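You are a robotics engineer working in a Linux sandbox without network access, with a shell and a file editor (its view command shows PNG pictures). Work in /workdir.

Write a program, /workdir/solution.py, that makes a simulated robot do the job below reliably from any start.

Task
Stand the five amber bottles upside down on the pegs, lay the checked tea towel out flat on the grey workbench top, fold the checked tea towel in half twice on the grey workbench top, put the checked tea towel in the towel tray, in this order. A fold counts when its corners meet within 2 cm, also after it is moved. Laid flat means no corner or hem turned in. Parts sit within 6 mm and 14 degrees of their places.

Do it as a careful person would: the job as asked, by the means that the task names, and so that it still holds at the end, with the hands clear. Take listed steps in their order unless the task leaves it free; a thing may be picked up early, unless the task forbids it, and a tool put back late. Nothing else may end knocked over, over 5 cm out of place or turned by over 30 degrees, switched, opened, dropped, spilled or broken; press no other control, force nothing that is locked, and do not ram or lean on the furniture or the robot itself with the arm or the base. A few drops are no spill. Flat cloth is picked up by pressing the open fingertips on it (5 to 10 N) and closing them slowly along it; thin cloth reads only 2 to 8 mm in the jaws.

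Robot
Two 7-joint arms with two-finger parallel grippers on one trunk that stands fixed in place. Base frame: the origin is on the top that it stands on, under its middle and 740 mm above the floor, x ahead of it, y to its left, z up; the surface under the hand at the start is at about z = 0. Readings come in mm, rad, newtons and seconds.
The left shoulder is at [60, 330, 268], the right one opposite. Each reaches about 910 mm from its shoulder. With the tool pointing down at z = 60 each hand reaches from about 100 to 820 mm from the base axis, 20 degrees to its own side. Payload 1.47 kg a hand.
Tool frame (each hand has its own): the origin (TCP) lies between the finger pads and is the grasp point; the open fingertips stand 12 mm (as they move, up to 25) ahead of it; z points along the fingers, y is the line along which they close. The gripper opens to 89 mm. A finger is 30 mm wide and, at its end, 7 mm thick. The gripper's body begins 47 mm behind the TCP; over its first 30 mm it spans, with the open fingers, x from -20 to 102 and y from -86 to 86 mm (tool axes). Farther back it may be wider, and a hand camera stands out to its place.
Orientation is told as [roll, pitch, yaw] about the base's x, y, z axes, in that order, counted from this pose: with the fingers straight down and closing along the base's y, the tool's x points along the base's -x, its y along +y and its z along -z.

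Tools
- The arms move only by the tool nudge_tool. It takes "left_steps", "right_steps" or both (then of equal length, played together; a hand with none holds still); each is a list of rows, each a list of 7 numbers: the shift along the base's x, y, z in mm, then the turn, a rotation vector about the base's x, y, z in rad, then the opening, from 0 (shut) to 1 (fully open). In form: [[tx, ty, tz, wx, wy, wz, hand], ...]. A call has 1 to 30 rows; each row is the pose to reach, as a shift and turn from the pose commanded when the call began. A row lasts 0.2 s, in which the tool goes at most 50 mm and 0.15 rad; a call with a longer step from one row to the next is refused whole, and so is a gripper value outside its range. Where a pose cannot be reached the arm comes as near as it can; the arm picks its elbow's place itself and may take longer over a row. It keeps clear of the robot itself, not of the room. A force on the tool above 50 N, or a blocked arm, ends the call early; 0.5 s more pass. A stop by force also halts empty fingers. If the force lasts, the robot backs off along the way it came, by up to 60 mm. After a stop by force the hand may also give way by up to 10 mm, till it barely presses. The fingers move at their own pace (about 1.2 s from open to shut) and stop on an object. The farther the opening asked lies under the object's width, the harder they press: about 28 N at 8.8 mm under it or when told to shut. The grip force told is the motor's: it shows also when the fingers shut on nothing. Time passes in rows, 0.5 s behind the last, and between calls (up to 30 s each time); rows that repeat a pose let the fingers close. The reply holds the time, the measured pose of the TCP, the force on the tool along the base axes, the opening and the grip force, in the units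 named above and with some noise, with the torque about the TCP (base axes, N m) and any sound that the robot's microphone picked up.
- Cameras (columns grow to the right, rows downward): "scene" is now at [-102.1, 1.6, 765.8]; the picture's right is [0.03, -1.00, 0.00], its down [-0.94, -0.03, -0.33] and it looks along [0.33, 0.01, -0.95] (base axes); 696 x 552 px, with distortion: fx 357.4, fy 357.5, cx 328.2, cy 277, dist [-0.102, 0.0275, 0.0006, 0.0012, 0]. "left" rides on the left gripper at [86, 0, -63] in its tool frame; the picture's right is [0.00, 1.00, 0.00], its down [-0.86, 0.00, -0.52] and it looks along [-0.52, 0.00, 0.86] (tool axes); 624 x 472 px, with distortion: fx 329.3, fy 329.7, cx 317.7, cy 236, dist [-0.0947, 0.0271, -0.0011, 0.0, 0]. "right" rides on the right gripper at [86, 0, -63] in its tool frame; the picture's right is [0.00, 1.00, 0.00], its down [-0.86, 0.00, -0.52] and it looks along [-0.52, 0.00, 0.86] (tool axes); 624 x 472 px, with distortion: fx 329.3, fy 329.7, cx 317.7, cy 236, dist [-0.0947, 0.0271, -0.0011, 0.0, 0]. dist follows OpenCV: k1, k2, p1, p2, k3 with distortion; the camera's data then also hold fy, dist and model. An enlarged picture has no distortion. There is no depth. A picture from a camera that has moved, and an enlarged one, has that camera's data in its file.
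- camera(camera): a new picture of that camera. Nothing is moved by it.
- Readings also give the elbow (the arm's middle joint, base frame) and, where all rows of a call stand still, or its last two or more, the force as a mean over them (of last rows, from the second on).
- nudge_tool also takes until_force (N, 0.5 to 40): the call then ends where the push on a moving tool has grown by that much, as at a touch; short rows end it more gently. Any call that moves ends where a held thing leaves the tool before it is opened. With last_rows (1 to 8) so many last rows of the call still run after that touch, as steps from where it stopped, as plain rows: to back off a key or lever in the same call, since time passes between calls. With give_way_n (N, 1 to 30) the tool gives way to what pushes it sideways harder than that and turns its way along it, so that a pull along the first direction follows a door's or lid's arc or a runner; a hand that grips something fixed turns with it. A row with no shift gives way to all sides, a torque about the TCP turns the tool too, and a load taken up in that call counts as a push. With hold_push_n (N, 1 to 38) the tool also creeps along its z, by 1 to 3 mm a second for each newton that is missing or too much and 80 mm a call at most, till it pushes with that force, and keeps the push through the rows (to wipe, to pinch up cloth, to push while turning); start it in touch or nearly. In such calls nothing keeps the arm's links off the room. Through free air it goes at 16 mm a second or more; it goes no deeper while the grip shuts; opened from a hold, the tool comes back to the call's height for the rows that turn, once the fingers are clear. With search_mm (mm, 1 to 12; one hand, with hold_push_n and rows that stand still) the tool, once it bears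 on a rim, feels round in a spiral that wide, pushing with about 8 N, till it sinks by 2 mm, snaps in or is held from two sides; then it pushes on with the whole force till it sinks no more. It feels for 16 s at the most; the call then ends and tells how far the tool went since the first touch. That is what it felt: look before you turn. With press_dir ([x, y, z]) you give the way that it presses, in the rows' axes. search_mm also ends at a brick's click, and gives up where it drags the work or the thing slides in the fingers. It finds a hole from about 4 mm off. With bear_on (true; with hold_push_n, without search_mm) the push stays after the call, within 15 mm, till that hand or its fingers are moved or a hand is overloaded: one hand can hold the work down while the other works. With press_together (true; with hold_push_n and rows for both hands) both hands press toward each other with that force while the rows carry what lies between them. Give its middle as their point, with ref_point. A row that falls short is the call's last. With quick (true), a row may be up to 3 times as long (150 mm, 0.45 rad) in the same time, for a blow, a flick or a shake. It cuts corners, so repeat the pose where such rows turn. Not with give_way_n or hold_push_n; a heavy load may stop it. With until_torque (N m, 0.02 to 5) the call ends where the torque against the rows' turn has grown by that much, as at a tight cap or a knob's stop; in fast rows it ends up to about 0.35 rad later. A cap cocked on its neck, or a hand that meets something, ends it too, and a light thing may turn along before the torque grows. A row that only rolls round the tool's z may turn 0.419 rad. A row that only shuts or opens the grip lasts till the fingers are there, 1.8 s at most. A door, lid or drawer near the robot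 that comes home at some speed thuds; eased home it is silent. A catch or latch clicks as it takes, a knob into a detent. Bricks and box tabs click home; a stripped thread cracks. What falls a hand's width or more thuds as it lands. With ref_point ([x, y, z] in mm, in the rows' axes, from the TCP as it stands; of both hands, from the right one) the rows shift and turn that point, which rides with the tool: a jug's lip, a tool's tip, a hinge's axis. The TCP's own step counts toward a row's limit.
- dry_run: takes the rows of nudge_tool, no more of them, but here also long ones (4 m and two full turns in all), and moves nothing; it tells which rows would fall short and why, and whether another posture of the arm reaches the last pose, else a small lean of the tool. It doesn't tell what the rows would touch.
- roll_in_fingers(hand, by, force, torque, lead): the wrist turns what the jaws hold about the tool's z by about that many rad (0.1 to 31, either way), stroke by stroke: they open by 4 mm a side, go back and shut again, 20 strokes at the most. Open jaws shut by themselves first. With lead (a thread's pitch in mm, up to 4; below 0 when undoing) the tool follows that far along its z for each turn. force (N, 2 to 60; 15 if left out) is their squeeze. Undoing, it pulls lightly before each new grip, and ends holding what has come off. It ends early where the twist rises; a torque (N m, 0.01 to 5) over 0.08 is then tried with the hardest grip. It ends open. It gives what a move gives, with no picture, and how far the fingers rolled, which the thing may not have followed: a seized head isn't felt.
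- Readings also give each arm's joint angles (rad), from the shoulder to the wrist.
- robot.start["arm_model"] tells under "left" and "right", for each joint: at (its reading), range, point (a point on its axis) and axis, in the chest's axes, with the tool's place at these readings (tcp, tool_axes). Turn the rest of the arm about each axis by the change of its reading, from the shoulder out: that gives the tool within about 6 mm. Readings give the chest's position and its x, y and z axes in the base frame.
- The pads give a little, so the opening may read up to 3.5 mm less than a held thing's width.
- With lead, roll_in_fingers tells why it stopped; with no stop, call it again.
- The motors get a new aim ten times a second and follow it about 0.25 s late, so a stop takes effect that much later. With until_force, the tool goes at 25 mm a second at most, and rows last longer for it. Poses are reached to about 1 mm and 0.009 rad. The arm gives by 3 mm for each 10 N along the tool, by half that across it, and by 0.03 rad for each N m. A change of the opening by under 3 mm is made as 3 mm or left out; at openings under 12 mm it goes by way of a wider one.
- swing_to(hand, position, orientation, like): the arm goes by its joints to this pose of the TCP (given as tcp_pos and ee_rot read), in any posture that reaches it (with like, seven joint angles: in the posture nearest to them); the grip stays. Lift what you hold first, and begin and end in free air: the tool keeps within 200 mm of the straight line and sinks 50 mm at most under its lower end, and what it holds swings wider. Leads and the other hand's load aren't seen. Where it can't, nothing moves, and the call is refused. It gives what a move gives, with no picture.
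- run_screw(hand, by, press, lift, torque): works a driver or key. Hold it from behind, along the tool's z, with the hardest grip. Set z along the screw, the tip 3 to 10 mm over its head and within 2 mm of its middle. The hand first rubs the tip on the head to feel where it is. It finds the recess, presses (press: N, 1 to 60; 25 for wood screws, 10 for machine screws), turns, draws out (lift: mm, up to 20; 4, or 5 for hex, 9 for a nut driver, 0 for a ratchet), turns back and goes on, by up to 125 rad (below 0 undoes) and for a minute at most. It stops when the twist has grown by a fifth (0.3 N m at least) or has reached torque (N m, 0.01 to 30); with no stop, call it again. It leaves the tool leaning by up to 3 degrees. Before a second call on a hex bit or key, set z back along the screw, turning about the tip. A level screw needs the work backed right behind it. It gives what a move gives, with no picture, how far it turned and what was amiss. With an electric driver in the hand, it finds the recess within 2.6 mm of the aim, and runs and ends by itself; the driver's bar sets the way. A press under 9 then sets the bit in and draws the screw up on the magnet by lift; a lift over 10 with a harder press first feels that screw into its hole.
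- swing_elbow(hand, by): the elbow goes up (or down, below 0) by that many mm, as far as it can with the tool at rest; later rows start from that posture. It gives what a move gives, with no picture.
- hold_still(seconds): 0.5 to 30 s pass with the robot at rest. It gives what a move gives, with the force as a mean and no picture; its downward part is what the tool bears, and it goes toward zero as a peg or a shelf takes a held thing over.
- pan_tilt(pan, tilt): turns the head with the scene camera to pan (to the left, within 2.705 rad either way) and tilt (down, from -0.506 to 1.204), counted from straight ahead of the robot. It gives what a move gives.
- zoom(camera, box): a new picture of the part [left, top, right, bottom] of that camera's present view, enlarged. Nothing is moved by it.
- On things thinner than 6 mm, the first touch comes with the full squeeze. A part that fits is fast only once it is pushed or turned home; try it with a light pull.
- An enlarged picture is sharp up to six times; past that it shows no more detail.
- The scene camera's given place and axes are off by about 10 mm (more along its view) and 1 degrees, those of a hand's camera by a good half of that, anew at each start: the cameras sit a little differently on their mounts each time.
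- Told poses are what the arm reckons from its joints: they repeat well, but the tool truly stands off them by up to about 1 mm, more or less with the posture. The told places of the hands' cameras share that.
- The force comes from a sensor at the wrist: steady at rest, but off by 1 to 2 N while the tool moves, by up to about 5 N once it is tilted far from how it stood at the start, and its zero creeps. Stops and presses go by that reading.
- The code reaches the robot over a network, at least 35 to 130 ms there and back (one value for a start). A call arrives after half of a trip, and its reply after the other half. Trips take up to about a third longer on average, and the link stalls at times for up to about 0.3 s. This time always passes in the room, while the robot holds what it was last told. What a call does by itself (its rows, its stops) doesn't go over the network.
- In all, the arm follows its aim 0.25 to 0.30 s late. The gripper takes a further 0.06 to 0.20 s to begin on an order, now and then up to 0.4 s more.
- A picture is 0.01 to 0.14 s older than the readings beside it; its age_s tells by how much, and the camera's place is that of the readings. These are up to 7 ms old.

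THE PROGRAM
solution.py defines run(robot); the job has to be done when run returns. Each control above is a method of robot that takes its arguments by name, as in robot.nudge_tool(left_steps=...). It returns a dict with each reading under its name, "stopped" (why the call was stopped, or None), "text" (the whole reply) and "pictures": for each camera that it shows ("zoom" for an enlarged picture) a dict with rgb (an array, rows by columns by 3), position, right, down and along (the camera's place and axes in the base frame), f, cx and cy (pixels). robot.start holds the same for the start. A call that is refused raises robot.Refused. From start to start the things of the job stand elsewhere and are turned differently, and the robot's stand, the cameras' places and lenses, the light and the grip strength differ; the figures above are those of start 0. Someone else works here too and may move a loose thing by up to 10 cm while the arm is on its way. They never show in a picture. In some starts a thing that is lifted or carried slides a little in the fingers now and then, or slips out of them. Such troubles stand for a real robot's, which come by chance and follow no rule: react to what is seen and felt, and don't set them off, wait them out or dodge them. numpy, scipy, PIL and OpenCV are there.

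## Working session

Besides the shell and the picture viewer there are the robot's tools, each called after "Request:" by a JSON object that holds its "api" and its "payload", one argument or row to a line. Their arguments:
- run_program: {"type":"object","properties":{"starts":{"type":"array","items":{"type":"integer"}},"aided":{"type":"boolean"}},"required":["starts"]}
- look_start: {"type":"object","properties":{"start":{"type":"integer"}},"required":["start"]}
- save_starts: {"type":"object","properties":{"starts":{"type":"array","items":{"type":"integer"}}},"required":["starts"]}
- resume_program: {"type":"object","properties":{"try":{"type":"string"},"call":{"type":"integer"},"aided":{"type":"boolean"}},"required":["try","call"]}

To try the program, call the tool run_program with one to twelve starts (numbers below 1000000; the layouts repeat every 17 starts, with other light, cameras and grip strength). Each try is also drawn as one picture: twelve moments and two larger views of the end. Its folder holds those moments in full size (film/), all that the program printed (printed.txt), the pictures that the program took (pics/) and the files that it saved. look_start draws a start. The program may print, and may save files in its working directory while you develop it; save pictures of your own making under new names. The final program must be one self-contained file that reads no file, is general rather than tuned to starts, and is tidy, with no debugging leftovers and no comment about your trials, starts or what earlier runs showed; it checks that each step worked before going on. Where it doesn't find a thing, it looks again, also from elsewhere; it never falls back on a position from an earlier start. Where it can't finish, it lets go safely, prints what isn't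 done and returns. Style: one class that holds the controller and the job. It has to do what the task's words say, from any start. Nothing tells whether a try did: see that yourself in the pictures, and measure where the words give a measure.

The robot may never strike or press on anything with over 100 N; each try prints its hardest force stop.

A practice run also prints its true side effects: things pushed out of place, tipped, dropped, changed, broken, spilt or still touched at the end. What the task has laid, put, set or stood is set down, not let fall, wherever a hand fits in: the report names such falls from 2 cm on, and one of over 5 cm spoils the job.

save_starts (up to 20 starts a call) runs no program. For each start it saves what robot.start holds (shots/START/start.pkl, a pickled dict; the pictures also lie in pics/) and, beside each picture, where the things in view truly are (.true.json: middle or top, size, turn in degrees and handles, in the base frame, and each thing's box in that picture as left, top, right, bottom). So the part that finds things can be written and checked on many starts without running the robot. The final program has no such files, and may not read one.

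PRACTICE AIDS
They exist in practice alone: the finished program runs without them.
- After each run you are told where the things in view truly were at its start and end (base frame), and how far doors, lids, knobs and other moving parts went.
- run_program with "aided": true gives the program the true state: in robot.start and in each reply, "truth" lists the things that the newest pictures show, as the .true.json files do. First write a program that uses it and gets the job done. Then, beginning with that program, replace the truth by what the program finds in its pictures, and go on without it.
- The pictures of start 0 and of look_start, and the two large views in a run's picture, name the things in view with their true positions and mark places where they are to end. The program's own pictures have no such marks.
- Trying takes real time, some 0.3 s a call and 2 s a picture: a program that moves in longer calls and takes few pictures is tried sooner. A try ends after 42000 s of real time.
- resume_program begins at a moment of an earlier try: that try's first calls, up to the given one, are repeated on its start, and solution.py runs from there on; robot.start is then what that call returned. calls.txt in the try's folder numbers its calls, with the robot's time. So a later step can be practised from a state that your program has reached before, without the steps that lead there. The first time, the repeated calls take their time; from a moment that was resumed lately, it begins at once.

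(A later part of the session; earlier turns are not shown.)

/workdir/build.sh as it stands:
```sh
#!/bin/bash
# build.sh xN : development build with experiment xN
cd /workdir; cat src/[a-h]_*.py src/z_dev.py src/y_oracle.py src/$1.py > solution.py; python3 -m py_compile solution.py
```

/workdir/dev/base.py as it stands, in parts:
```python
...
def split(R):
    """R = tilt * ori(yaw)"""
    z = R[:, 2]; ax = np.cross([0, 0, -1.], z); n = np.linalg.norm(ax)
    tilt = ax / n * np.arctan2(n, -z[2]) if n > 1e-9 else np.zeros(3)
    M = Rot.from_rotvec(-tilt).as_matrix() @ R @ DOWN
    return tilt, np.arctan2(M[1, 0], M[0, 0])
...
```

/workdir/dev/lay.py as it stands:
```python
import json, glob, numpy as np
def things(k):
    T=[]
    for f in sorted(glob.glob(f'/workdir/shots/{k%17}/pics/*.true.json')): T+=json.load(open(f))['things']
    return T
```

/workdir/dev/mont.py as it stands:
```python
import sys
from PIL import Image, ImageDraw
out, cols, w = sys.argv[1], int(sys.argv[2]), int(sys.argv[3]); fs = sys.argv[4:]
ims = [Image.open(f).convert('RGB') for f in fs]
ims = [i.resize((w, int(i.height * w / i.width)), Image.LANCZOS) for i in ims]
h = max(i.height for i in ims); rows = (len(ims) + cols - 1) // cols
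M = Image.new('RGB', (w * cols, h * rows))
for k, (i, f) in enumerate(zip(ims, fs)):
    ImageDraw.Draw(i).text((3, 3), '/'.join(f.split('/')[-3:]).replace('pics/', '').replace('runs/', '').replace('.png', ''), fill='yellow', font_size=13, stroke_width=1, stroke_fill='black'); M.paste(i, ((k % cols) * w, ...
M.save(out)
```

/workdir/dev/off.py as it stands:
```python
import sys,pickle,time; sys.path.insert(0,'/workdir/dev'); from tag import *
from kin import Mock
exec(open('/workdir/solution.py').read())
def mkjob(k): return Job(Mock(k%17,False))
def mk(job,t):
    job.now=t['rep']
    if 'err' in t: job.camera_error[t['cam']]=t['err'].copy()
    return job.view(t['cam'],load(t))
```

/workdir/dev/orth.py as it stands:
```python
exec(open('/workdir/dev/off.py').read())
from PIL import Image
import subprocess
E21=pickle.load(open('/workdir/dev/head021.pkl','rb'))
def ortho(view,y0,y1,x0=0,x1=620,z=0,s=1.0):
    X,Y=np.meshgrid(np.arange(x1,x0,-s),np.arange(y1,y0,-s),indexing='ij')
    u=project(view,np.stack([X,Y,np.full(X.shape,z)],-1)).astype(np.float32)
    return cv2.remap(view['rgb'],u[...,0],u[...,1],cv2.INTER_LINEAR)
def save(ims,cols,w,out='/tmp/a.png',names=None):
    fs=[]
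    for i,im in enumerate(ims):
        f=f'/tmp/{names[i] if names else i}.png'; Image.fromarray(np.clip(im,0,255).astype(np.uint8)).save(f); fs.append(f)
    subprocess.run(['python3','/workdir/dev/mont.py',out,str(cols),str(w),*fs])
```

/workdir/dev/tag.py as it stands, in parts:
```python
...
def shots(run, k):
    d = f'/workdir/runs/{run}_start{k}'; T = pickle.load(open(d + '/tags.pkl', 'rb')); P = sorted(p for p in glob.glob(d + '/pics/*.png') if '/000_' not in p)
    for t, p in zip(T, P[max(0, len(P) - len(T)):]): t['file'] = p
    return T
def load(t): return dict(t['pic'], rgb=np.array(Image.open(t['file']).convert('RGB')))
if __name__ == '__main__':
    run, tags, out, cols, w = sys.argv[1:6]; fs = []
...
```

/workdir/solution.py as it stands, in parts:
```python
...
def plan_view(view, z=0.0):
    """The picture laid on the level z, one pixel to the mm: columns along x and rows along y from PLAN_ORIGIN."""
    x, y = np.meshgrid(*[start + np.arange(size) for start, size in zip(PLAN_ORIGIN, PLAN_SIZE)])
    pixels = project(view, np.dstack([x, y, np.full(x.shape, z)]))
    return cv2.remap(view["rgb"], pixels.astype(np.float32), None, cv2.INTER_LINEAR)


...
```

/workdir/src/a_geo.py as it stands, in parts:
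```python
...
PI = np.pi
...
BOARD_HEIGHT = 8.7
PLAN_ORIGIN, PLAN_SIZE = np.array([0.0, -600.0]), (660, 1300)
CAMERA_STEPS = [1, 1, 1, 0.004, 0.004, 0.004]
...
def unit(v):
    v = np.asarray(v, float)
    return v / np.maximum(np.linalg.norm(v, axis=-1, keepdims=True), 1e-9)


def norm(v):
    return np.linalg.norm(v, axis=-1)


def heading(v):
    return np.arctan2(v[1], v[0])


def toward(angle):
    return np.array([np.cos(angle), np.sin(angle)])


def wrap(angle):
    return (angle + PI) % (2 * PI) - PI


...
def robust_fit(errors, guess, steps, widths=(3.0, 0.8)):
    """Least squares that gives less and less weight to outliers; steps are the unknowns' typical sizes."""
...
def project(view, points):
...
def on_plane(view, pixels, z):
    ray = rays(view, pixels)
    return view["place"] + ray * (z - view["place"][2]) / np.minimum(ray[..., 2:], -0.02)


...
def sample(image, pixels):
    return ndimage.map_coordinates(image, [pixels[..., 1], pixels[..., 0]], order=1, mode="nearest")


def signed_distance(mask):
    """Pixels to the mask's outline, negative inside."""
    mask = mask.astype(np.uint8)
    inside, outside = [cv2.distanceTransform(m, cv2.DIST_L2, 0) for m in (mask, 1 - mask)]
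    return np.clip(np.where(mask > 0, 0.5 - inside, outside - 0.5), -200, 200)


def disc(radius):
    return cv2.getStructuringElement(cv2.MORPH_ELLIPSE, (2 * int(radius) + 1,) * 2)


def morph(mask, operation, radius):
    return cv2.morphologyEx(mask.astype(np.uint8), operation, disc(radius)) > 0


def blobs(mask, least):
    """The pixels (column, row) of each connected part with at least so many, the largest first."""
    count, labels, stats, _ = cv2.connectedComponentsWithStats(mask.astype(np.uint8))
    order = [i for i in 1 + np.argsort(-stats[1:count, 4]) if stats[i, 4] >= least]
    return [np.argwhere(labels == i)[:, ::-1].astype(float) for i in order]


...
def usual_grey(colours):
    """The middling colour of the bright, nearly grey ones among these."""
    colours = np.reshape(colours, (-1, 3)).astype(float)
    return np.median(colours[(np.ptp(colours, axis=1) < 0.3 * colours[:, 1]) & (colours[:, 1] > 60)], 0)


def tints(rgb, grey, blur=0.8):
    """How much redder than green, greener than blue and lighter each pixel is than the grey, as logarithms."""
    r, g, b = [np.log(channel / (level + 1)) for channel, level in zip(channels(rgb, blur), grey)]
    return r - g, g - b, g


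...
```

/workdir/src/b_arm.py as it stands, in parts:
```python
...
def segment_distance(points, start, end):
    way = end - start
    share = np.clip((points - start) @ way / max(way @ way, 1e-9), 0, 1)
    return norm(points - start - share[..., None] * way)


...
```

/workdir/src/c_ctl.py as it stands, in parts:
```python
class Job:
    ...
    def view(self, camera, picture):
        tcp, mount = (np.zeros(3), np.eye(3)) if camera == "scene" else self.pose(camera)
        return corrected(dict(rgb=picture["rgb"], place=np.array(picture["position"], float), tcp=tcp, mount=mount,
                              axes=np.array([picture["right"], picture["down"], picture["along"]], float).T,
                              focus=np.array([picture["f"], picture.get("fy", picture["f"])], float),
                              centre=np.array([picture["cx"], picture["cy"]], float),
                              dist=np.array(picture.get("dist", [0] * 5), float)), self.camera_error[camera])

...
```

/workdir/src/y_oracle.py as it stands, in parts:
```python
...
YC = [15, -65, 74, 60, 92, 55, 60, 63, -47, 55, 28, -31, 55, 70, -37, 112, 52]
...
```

View /tmp/a.png

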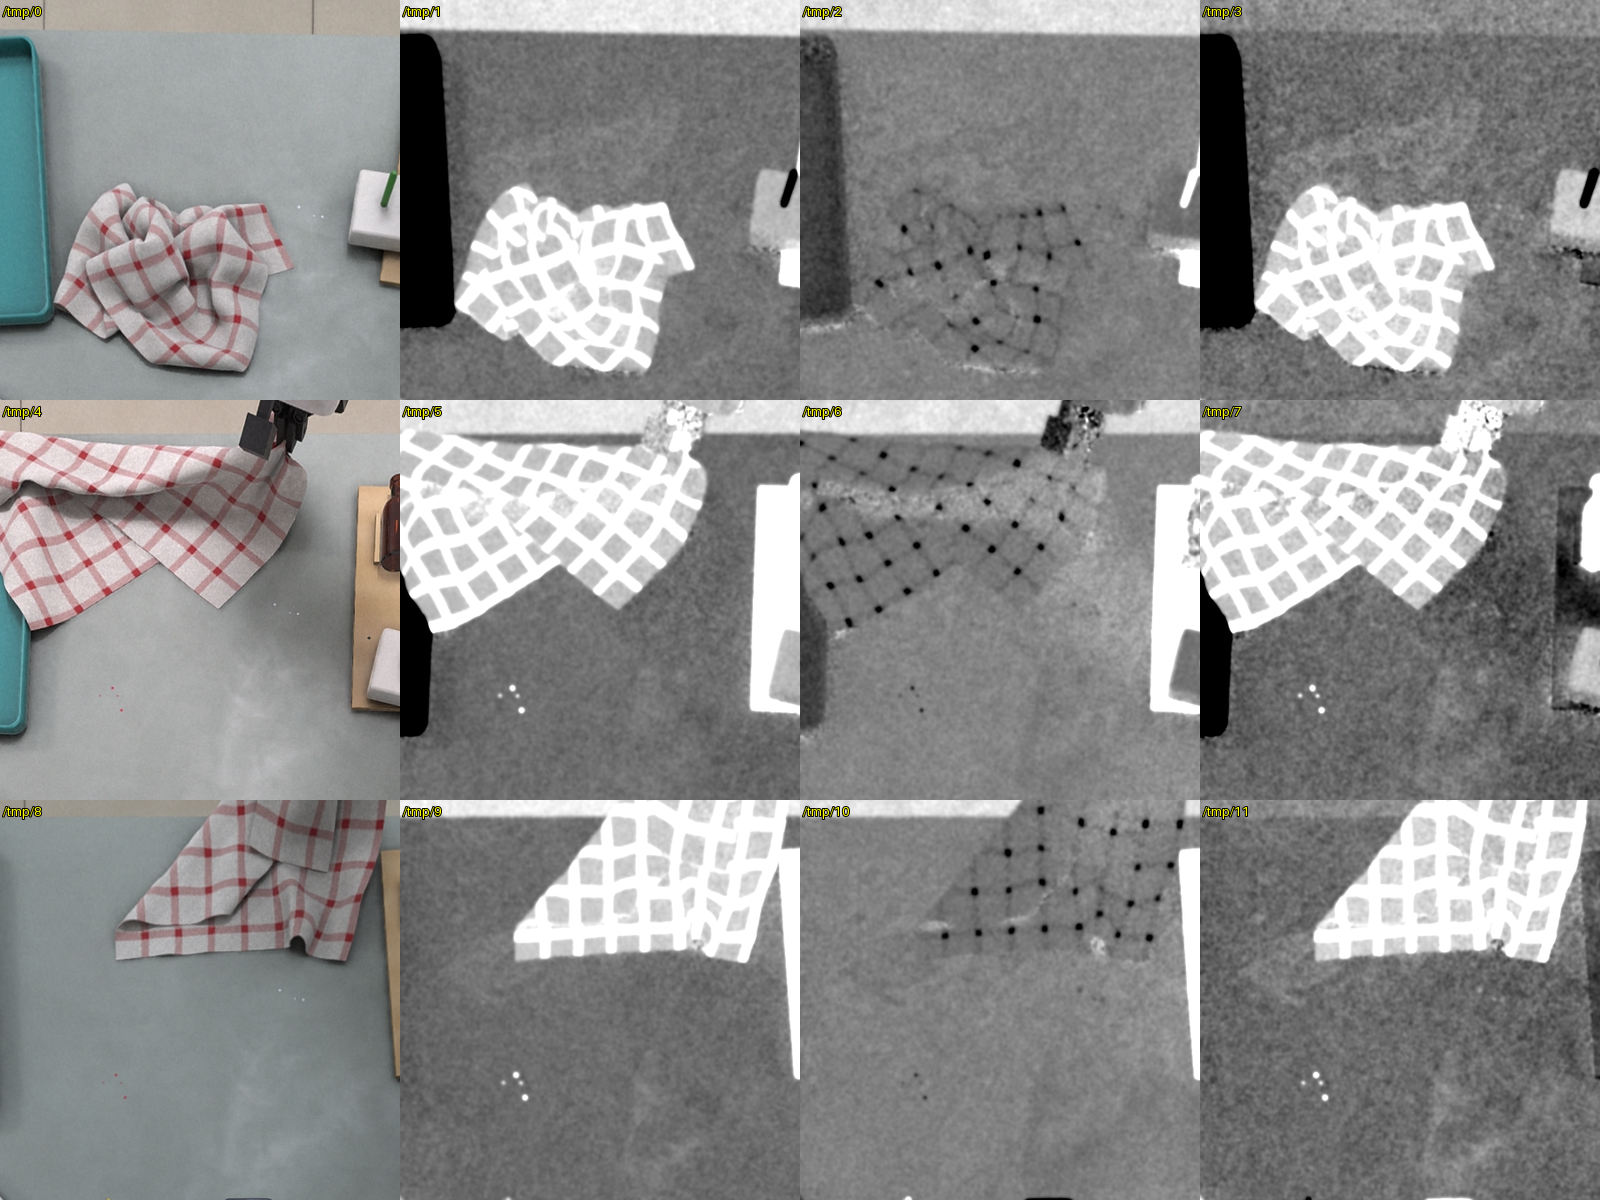

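```bash
cd /workdir && cat > src/b_cloth.py <<'E'


# ---------------------------------------------------------------- the bench seen from above

def plan_view(view, z=0.0):
    """The picture laid on the level z, one pixel to the mm: columns along x and rows along y from PLAN_ORIGIN."""
    x, y = np.meshgrid(*[start + np.arange(size) for start, size in zip(PLAN_ORIGIN, PLAN_SIZE)])
    pixels = project(view, np.dstack([x, y, np.full(x.shape, z)]))
    return cv2.remap(view["rgb"], pixels.astype(np.float32), None, cv2.INTER_LINEAR)


def bench_edge(plan, grey):
    """The x at which the grey top ends and the warmer floor begins."""
    red, yellow, _ = tints(plan, grey, 1.5)
    warmth = np.clip(red + yellow, -0.1, 0.25)[plan[:, 400:570].min((1, 2)) > 20, 400:570]
    return 399.6 + np.median(ndimage.gaussian_filter(warmth, (6, 2), order=(0, 1)), 0).argmax()


def towel_view(plan, grey, edge):
    """The towel's outline, the distance to it and the redness of its pattern, or None where it isn't in view."""
    red, yellow, light = tints(plan, grey, 1.2)
    stripes = morph((red > 0.14) & (red - yellow > 0.15) & (light > -1.2) & ((red < 0.3) | (light > -0.75)), cv2.MORPH_OPEN, 1)
    groups = blobs(morph(stripes, cv2.MORPH_CLOSE, 8), 600)
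    if not groups:
        return None
    core = np.zeros(red.shape, bool)
    core[tuple(groups[0].astype(int).T[::-1])] = True
    away, on_top = signed_distance(core), np.arange(PLAN_SIZE[0]) < edge - 2
    bare = (away > 40) & (away < 150) & on_top & (np.abs(red) < 0.04) & (np.abs(light) < 0.5)
    if bare.sum() > 2000:
        red, yellow, light = tints(plan, np.median(plan[bare], 0) * np.exp([np.median(red[bare]), 0, 0]) * 0 + plan[bare].mean(0), 1.5)
    cloth = (red > np.maximum(0.025, 0.45 * cv2.dilate(red, disc(3)))) & (yellow < 0.5 * red + np.where(on_top, 0.045, 0.008))
    cloth = morph(morph(cloth & (away < 46) & (light > -1.3), cv2.MORPH_OPEN, 1), cv2.MORPH_CLOSE, 4)
    cloth = morph(ndimage.binary_fill_holes(cloth), cv2.MORPH_OPEN, 3)
    cloth = ndimage.binary_propagation(core & cloth, mask=cloth)
    contours = cv2.findContours(cloth.astype(np.uint8), cv2.RETR_EXTERNAL, cv2.CHAIN_APPROX_NONE)[0]
    if not contours:
        return None
    outline = ndimage.gaussian_filter1d(max(contours, key=cv2.contourArea)[:, 0] + PLAN_ORIGIN, 1.0, axis=0, mode="wrap")
    run = np.cumsum(norm(outline - np.roll(outline, 1, 0)))
    outline = np.transpose([np.interp(np.arange(run[0], run[-1]), run, column) for column in outline.T])
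    return dict(outline=outline, distance=signed_distance(cloth), red=red)


def crossing(first, second):
    """Where two lines (point, direction) meet."""
    return first[0] + first[1] * np.linalg.lstsq(np.c_[first[1], -second[1]], second[0] - first[0], rcond=None)[0][0]


def fit_line(points):
    line = cv2.fitLine(points.astype(np.float32), cv2.DIST_HUBER, 1.0, 0.01, 0.01).ravel().astype(float)
    return line[2:], line[:2] * np.sign(line[:2] @ (points[-1] - points[0]) + 1e-9)


def outline_corners(towel):
    """The outline's corners as (doubt, tip, inward direction); a true corner of the cloth has little doubt.

    It is square and sharp, the stripes run along its edges, and they don't cross at its very tip."""
    outline, red = towel["outline"], towel["red"]
    before, after = [unit(np.roll(outline, shift, 0) - outline) for shift in (18, -18)]
    sharp = np.sum(before * after, 1)
    slope = np.dot(np.dstack(np.gradient(np.clip(red, 0, 0.25))), [1j, 1]) * (towel["distance"] < -4)
    corners = []
    for i in np.flatnonzero((sharp == ndimage.maximum_filter1d(sharp, 31, mode="wrap")) & (sharp > -0.62)):
        arms = [fit_line(np.take(outline, i + way * np.arange(4, 22), 0, mode="wrap")) for way in (1, -1)]
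        inward = unit(arms[0][1] + arms[1][1])
        if sample(towel["distance"], (outline[[i]] + 8 * inward - PLAN_ORIGIN))[0] > 0:
            continue
        blunt = min(norm(crossing(*arms) - outline[i]), 9)
        tip = outline[i] - min(blunt, 3) * inward
        column, row = np.maximum(tip + 24 * inward - PLAN_ORIGIN - 24, 0).astype(int)
        patch = slope[row:row + 48, column:column + 48]
        askew = abs(wrap(np.angle(np.sum(np.abs(patch) ** 2 * np.exp(4j * np.angle(patch)))) - 4 * heading(inward) - PI)) / 4
        crossed = sample(red, tip + np.outer([5, 8, 11], inward) - PLAN_ORIGIN).max() > 0.4
        corners.append((abs(arms[0][1] @ arms[1][1]) / 0.35 + max(0, blunt - 2.5) / 2 + askew / 0.25 + 2 * crossed, tip, heading(inward)))
    return sorted(corners, key=lambda corner: corner[0])


def fit_sheet(towel):
    """The corners (near right, far right, far left, near left) where the straight sides of a spread or folded towel
    meet, and how far each lies outside the cloth."""
    outline = towel["outline"]
    angle = wrap(4 * np.radians(cv2.minAreaRect(outline.astype(np.float32))[2])) / 4
    tips = np.array([outline[(outline @ toward(angle + (2 * i - 3) * PI / 4)).argmax()] for i in range(4)])
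    sides = []
    for start, end in zip(tips, np.roll(tips, -1, 0)):
        along = (outline - start) @ unit(end - start)
        near = (segment_distance(outline, start, end) < 30) & (along > 12) & (along < norm(end - start) - 12)
        sides.append(fit_line(outline[near]) if near.sum() > 10 else (start, unit(end - start)))
    corners = np.array([crossing(sides[i - 1], sides[i]) for i in range(4)])
    return corners, sample(towel["distance"], corners - PLAN_ORIGIN)


def side_lengths(corners):
    """Of the right, far, left and near side."""
    return norm(np.roll(corners, -1, 0) - corners)


def rim(towel, y, way):
    """The x of the towel's far (way 1) or near (way -1) edge at about this y."""
    outline = towel["outline"]
    rows = [outline[np.abs(outline[:, 1] - row) < 2, 0] for row in y + np.arange(-12, 13, 4)]
    ends = [way * (way * row).max() for row in rows if len(row)]
    return np.median(ends) if ends else way * (way * outline[:, 0]).max()


def tray_rim(tray):
    """Points round the tray (x, y, angle of its long side), and the outward direction at each."""
    axes = np.array([toward(tray[2]), toward(tray[2] + PI / 2)])
    outward = np.repeat([[1, 0], [0, 1], [-1, 0], [0, -1]], 12, 0)
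    points = (outward + outward[:, ::-1] * np.tile(np.linspace(-0.88, 0.88, 12), 4)[:, None]) * TRAY_SIZE / 2
    return tray[:2] + points @ axes, outward @ axes


def fit_tray(view, grey, start=None):
    """The place and angle of the blue-green tray, or None."""
    red, yellow, light = tints(view["rgb"], grey)
    teal = (red < np.minimum(-0.15, 0.5 * cv2.erode(red, disc(2)))) & (yellow > -0.25) & (yellow < 0.2) & (light > -1.6)
    spots = blobs(morph(teal, cv2.MORPH_OPEN, 2), 1500)
    if not spots:
        return None
    distance = signed_distance(morph(teal, cv2.MORPH_CLOSE, 2))

    def errors(tray):
        points, outward = tray_rim(tray)
        facing = np.sum(outward * (view["place"][:2] - points), 1) > 0
        points = np.c_[points, np.where(facing, 2, TRAY_HEIGHT - 1)]
        return sample(distance, project(view, points)) * ((points - view["place"]) @ view["axes"][:, 2]) / view["focus"][0]
    middle = on_plane(view, spots[0], 10)[:, :2].mean(0) if start is None else start[:2]
    guesses = [np.r_[middle + (x, y), angle] for x in range(-96, 97, 12) for y in range(-96, 97, 12) for angle in np.arange(-0.7, 0.71, 0.1)]
    tray = robust_fit(errors, min(guesses, key=lambda guess: np.minimum(np.abs(errors(guess)), 12).sum()), [1, 1, 0.01], (4, 1.5))
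    found = (np.abs(errors(tray)) < 3).reshape(4, 12).sum(1)
    return tray if min(found[::2].max(), found[1::2].max()) >= 5 and found.sum() >= 17 else None
E
python3 - <<'E'
p='/workdir/src/b_cloth.py'; s=open(p).read()
s=s.replace("np.median(plan[bare], 0) * np.exp([np.median(red[bare]), 0, 0]) * 0 + plan[bare].mean(0)","plan[bare].mean(0)")
open(p,'w').write(s)
E
sed -i 's/^PLAN_ORIGIN/TRAY_SIZE, TRAY_HEIGHT = np.array([310.0, 250.0]), 25.0\nTOWEL_LENGTH, TOWEL_WIDTH = 451.0, 308.0\nPLAN_ORIGIN/' src/a_geo.py; ./build.sh x1
cat > dev/tm.py <<'E'
"""tm.py run tags starts : towel outlines, corners"""
exec(open('/workdir/dev/orth.py').read())
def bench_grey(view):
    p=plan_view(view); return usual_grey(p[300:1100,280:500])
def crop(im,y0,y1,x0=20,x1=620): return np.ascontiguousarray(im[y0+600:y1+600,x0:x1].transpose(1,0,2)[::-1,::-1])
def draw(p,tw,y,sheet=False,x0=20,x1=620,hw=230):
    im=crop(p,y-hw,y+hw,x0,x1); px=lambda q:(int(round(y+hw-1-q[1])),int(round(x1-1-q[0])))
    if tw is None: return im
    for q in tw['outline']: cv2.circle(im,px(q),0,(0,255,0))
    if sheet:
        for q in fit_sheet(tw)[0]: cv2.circle(im,px(q),3,(0,0,255))
    else:
        for d,t,a in outline_corners(tw):
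            if d<4: cv2.line(im,px(t),px(t+25*toward(a)),(0,0,255),2); cv2.putText(im,'%.1f'%d,px(t-14*toward(a)),0,.6,(255,255,0),2)
    return im
if __name__=='__main__':
    run,tags=sys.argv[1:3]; ims=[]; names=[]
    for k in map(int,sys.argv[3:]):
        j=mkjob(k); T=shots(run,k); v=mk(j,[t for t in T if t['tag'] in('scene','bench')][0]); g=bench_grey(v); e=bench_edge(plan_view(v),g)
        for tag in tags.split(','):
            for t in [t for t in T if t['tag']==tag][-1:]:
                p=plan_view(mk(j,t)); tw=towel_view(p,g,e); y=YC[k%17]
                ims.append(draw(p,tw,y,tag in('rough','flat','fold1','fold2','lower'),*((120,560) if tag in('heap','tip','laid') else (20,620)))); names.append(f'{k}{tag}')
    save(ims,min(6,len(ims)),330 if len(ims)>4 else 460,names=names)
E
python3 dev/tm.py 020 heap,tip,laid 13 9 5 3 2 7 0 1
```

```text
(no output)
```

View /tmp/a.png

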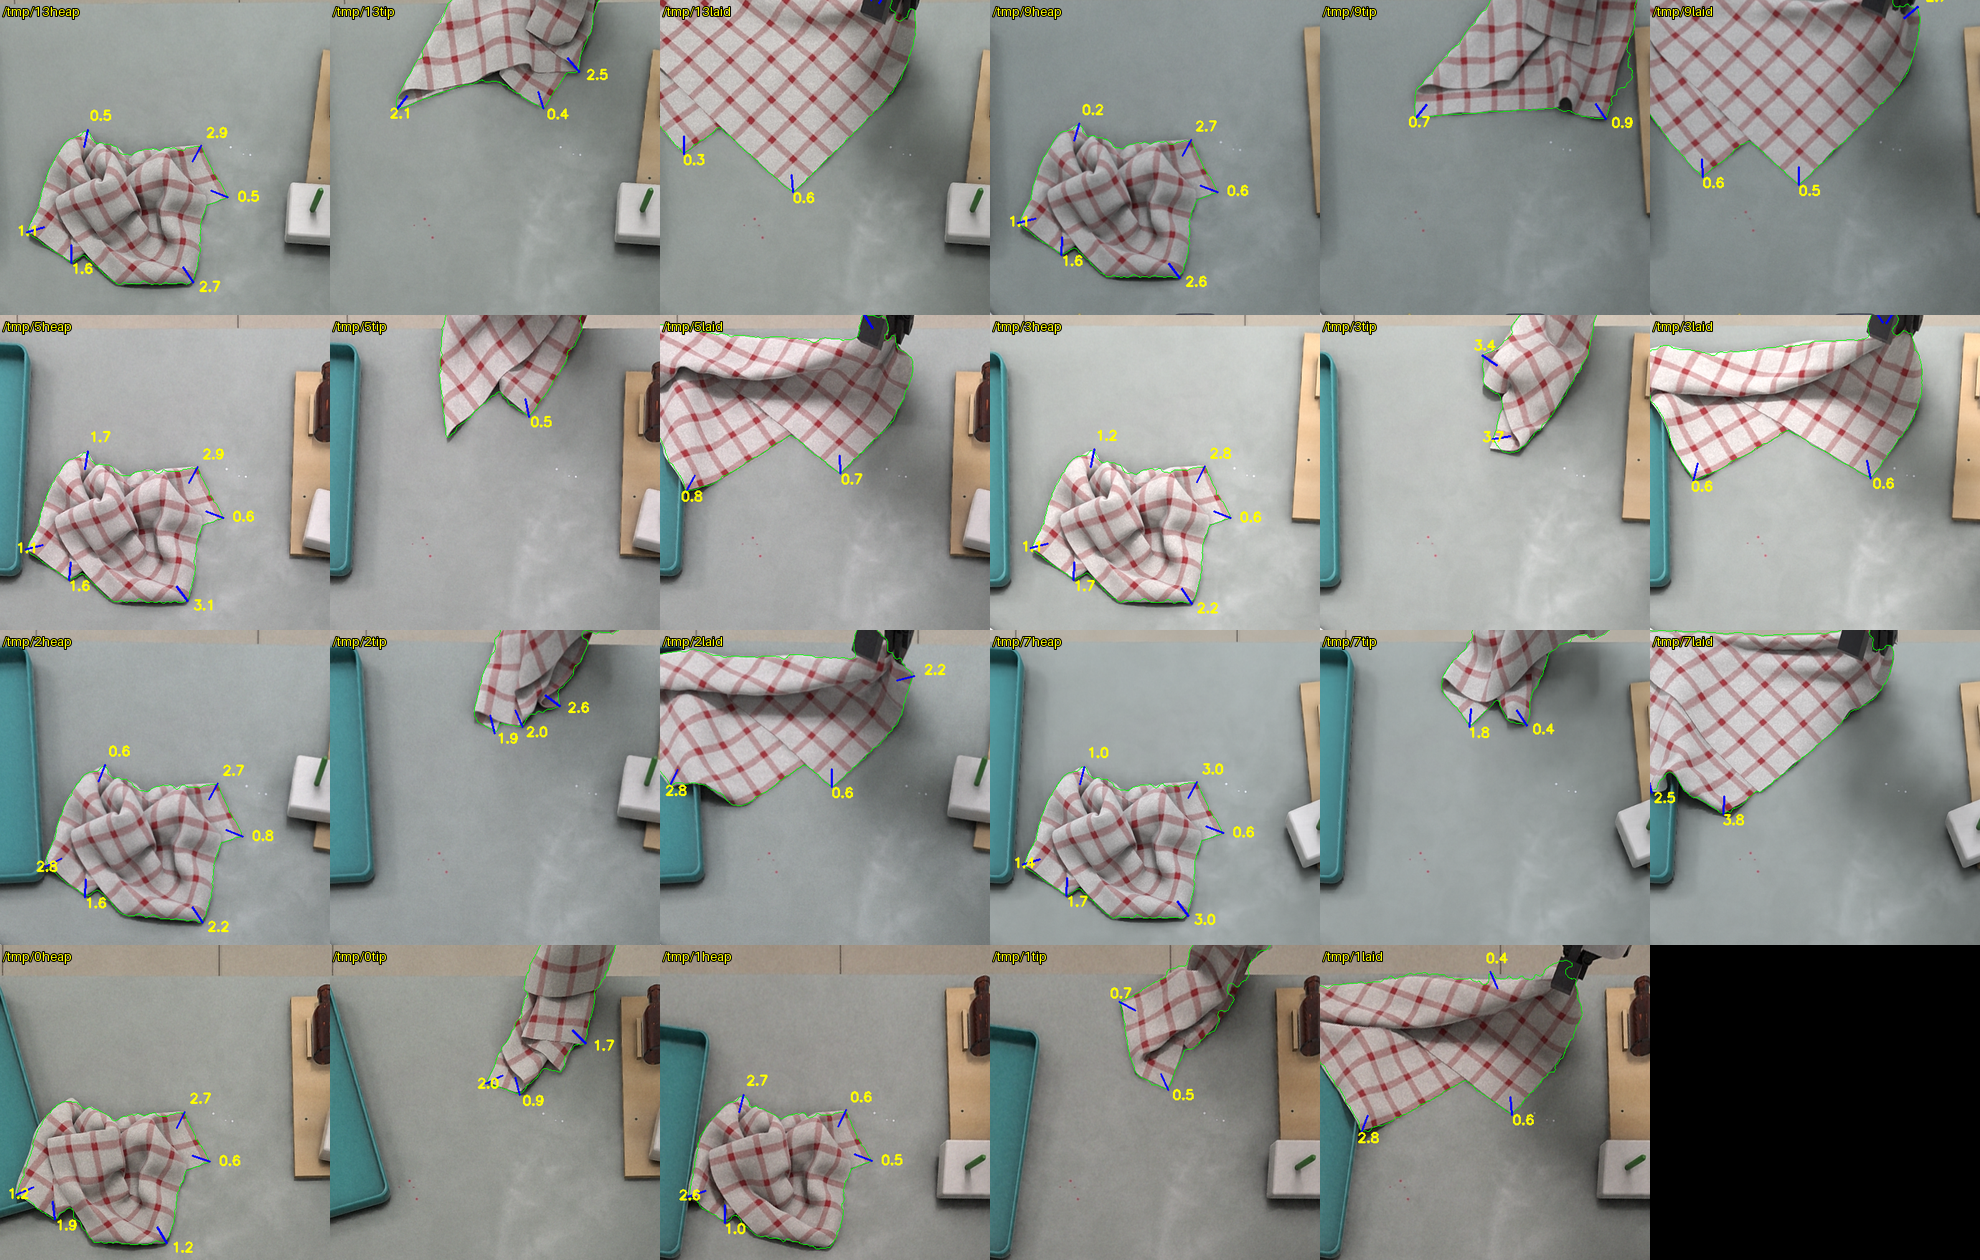

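```bash
cd /workdir && cat > /tmp/t.py <<'E'
import sys; sys.argv=['']; __name__='x'
exec(open('/workdir/dev/tm.py').read())
from lay import things
ims=[]
for k in [1,8,12,3,10,4,6,11,2,14,15,16]:
    j=mkjob(k); T=[t for t in shots('023',k) if t['tag']=='bench']; V=[mk(j,t) for t in T]; g=bench_grey(V[0])
    tr=[t for t in things(k) if 'tray' in t['name'] and 'top' in t][0]; tr=np.array([*tr['top'][:2],tr['yaw']-90])
    t0=time.time(); f=[fit_tray(v,g) for v in (V[0],V[3])]
    print(k,'edge',[round(bench_edge(plan_view(v),g),1) for v in (V[0],V[2])],tr,[None if x is None else (x*[1,1,57.3]-tr).round(1).tolist() for x in f],round(time.time()-t0,1))
    if k in(4,15,1): ims+=[V[0]['rgb'],V[3]['rgb']]
save(ims,3,560)
E
python3 /tmp/t.py
```

```text
1 edge [np.float64(533.6), np.float64(532.6)] [302. 237.  -8.] [[-2.9, 3.5, 0.1], [-2.4, 3.2, -0.4]] 2.1
8 edge [np.float64(533.6), np.float64(532.6)] [307. 286.  -5.] [[-5.4, 3.5, 0.7], [-3.0, 1.9, 0.4]] 2.2
12 edge [np.float64(538.6), np.float64(537.6)] [354. 383.   5.] [[-1.2, 3.0, -0.4], [0.5, 2.7, -0.5]] 2.3
3 edge [np.float64(536.6), np.float64(535.6)] [324. 399.   1.] [[-3.1, 3.2, 0.3], [-0.8, 1.9, 0.1]] 2.3
10 edge [np.float64(536.6), np.float64(535.6)] [340. 331.  12.] [[-2.0, -0.6, 0.8], [-0.1, 0.2, 0.2]] 2.5
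4 edge [np.float64(539.6), np.float64(537.6)] [313. 382.  11.] [[-1.3, 2.7, -0.5], [0.5, 2.6, -0.5]] 2.4
6 edge [np.float64(536.6), np.float64(535.6)] [311. 337.   9.] [[0.1, -1.8, 2.7], [-0.9, 1.0, 0.9]] 2.6
11 edge [np.float64(535.6), np.float64(535.6)] [309. 267.   1.] [[-4.6, 1.5, 0.3], [-1.9, 0.2, -0.7]] 2.3
2 edge [np.float64(535.6), np.float64(534.6)] [348. 373.   4.] [[-5.6, 1.3, -0.7], [-2.7, 1.6, 0.2]] 2.4
14 edge [np.float64(535.6), np.float64(534.6)] [318. 278.   4.] [[2.8, 2.5, 0.0], [-0.8, 1.7, -0.1]] 2.4
15 edge [np.float64(535.6), np.float64(534.6)] [361. 438.  -2.] [[-5.7, 4.6, 0.3], [-2.5, 2.6, 0.3]] 2.4
16 edge [np.float64(536.6), np.float64(536.6)] [328. 350. -11.] [[-2.0, 4.0, -0.2], [0.0, 1.7, -0.2]] 2.7
```

View /tmp/a.png

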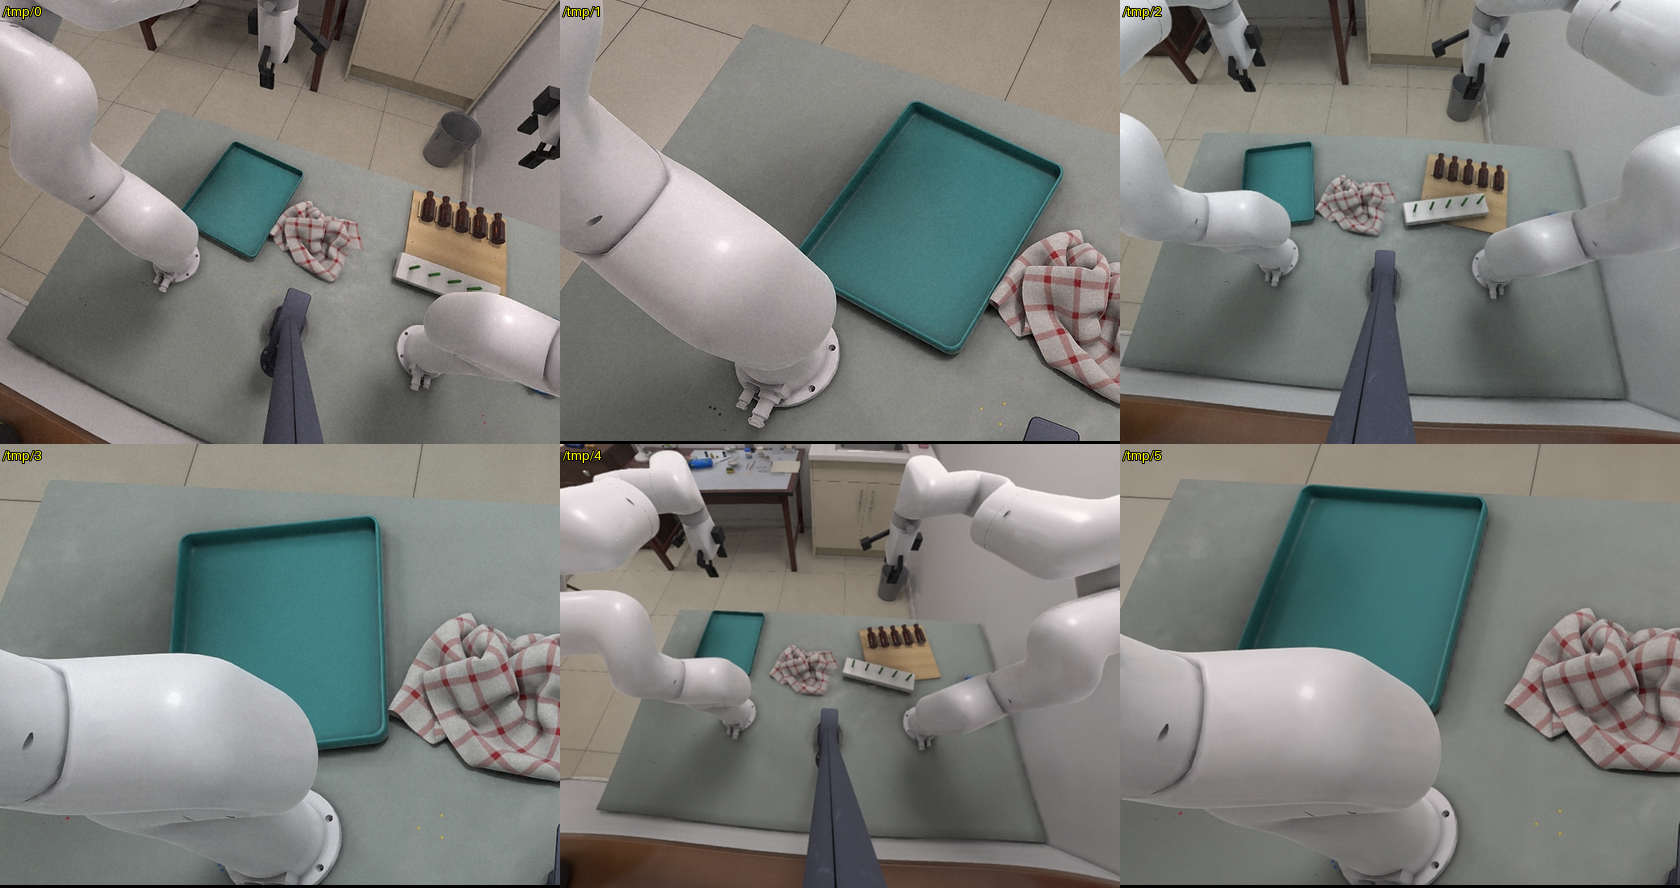

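```bash
cd /workdir && cat > /tmp/t.py <<'E'
import sys; sys.argv=['']; __name__='x'
exec(open('/workdir/dev/tm.py').read())
from lay import things
print([t for t in things(4) if 'workbench' in t['name']])
for k in [1,8,12,3,10,4,6,11,2,14,15,16]:
    j=mkjob(k); A=shots('023',k); T=[t for t in A if t['tag']=='bench']; V=[mk(j,t) for t in T]; g=bench_grey(V[0])
    tw=towel_view(plan_view(V[2]),g,528); c0=np.array([t for t in T[2]['truth'] if 'checked' in t['name']][0]['own_corners'][0][:2])
    c=min(outline_corners(tw),key=lambda c:norm(c[1]-c0))
    es=[]
    for t in [t for t in A if t['tag']=='pick_bottle']:
        v=mk(j,t); p=plan_view(v); y=int(v['place'][1])+600; p[:y-60]=0; p[y+60:]=0
        red,yel,li=tints(p,usual_grey(v['rgb']),1.5); w=(red+yel)[y-40:y+40,515:560]
        es.append(515+int(np.median(ndimage.gaussian_filter(w,(6,1.5),order=(0,1)),0).argmax()))
    print(k,'edge',round(bench_edge(plan_view(V[2]),g),1),'corner err',(c[1]-c0).round(1),'hand edge',es)
E
python3 /tmp/t.py; grep -h "take_hem" runs/020_start13/log.txt | sed 's/ q\[[^]]*\]//g' | cut -c1-210 | head -8
```

```text
[{'name': 'grey workbench top', 'top': [123.0, 28.0, 0.0], 'size': [1420.0, 810.0], 'yaw': 90.0}, {'name': 'grey workbench top', 'top': [123.0, 28.0, 0.0], 'size': [1420.0, 810.0], 'yaw': 90.0}, {'name': 'grey workbench top', 'top': [123.0, 28.0, 0.0], 'size': [1420.0, 810.0], 'yaw': 90.0}]
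1 edge 532.6 corner err [-0.7 -0.2] hand edge [537, 537, 537, 537, 537]
8 edge 532.6 corner err [-1.8 -0.4] hand edge [538, 538, 538, 538]
12 edge 537.6 corner err [2.5 0.9] hand edge [539, 539, 538, 539, 539]
3 edge 535.6 corner err [-0.7  0.2] hand edge [538, 539, 538, 539, 539, 539]
10 edge 535.6 corner err [ 1.4 -0.3] hand edge [537, 537, 537, 537, 537, 538]
4 edge 537.6 corner err [2. 0.] hand edge [537, 538, 539, 517, 515]
6 edge 535.6 corner err [ 2. -0.] hand edge [536, 536, 537, 536, 537]
11 edge 535.6 corner err [ 0.2 -0.4] hand edge [539, 539, 539, 539, 539]
2 edge 534.6 corner err [-0. -1.] hand edge [537, 537, 537, 537, 537, 537, 537, 537]
14 edge 534.6 corner err [ 1.1 -0.1] hand edge [537, 537, 536, 537, 537]
15 edge 534.6 corner err [0.4 0.1] hand edge [536, 536, 536, 535, 535]
16 edge 536.6 corner err [ 2.3 -0.5] hand edge [536, 536, 537, 537, 537]
#53 take_hem nudge t=106.0 r11 stopped in row 3 (left hand): the force on the tool changed by as much as was asked; the commanded pose now lies on the row's line, as far along as th l[540.0, 206.9, 50.1][-0.499
#94 take_hem nudge t=188.2 r11 stopped in row 3 (right hand): the force on the tool changed by as much as was asked; the commanded pose now lies on the row's line, as far along as t l[540.7, 139.1, 53.4][-0.508
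#129 take_hem nudge t=238.2 r13 stopped in row 3 (left hand): the force on the tool changed by as much as was asked; the commanded pose now lies on the row's line, as far along as th l[540.2, 142.0, 50.4][-0.50
```

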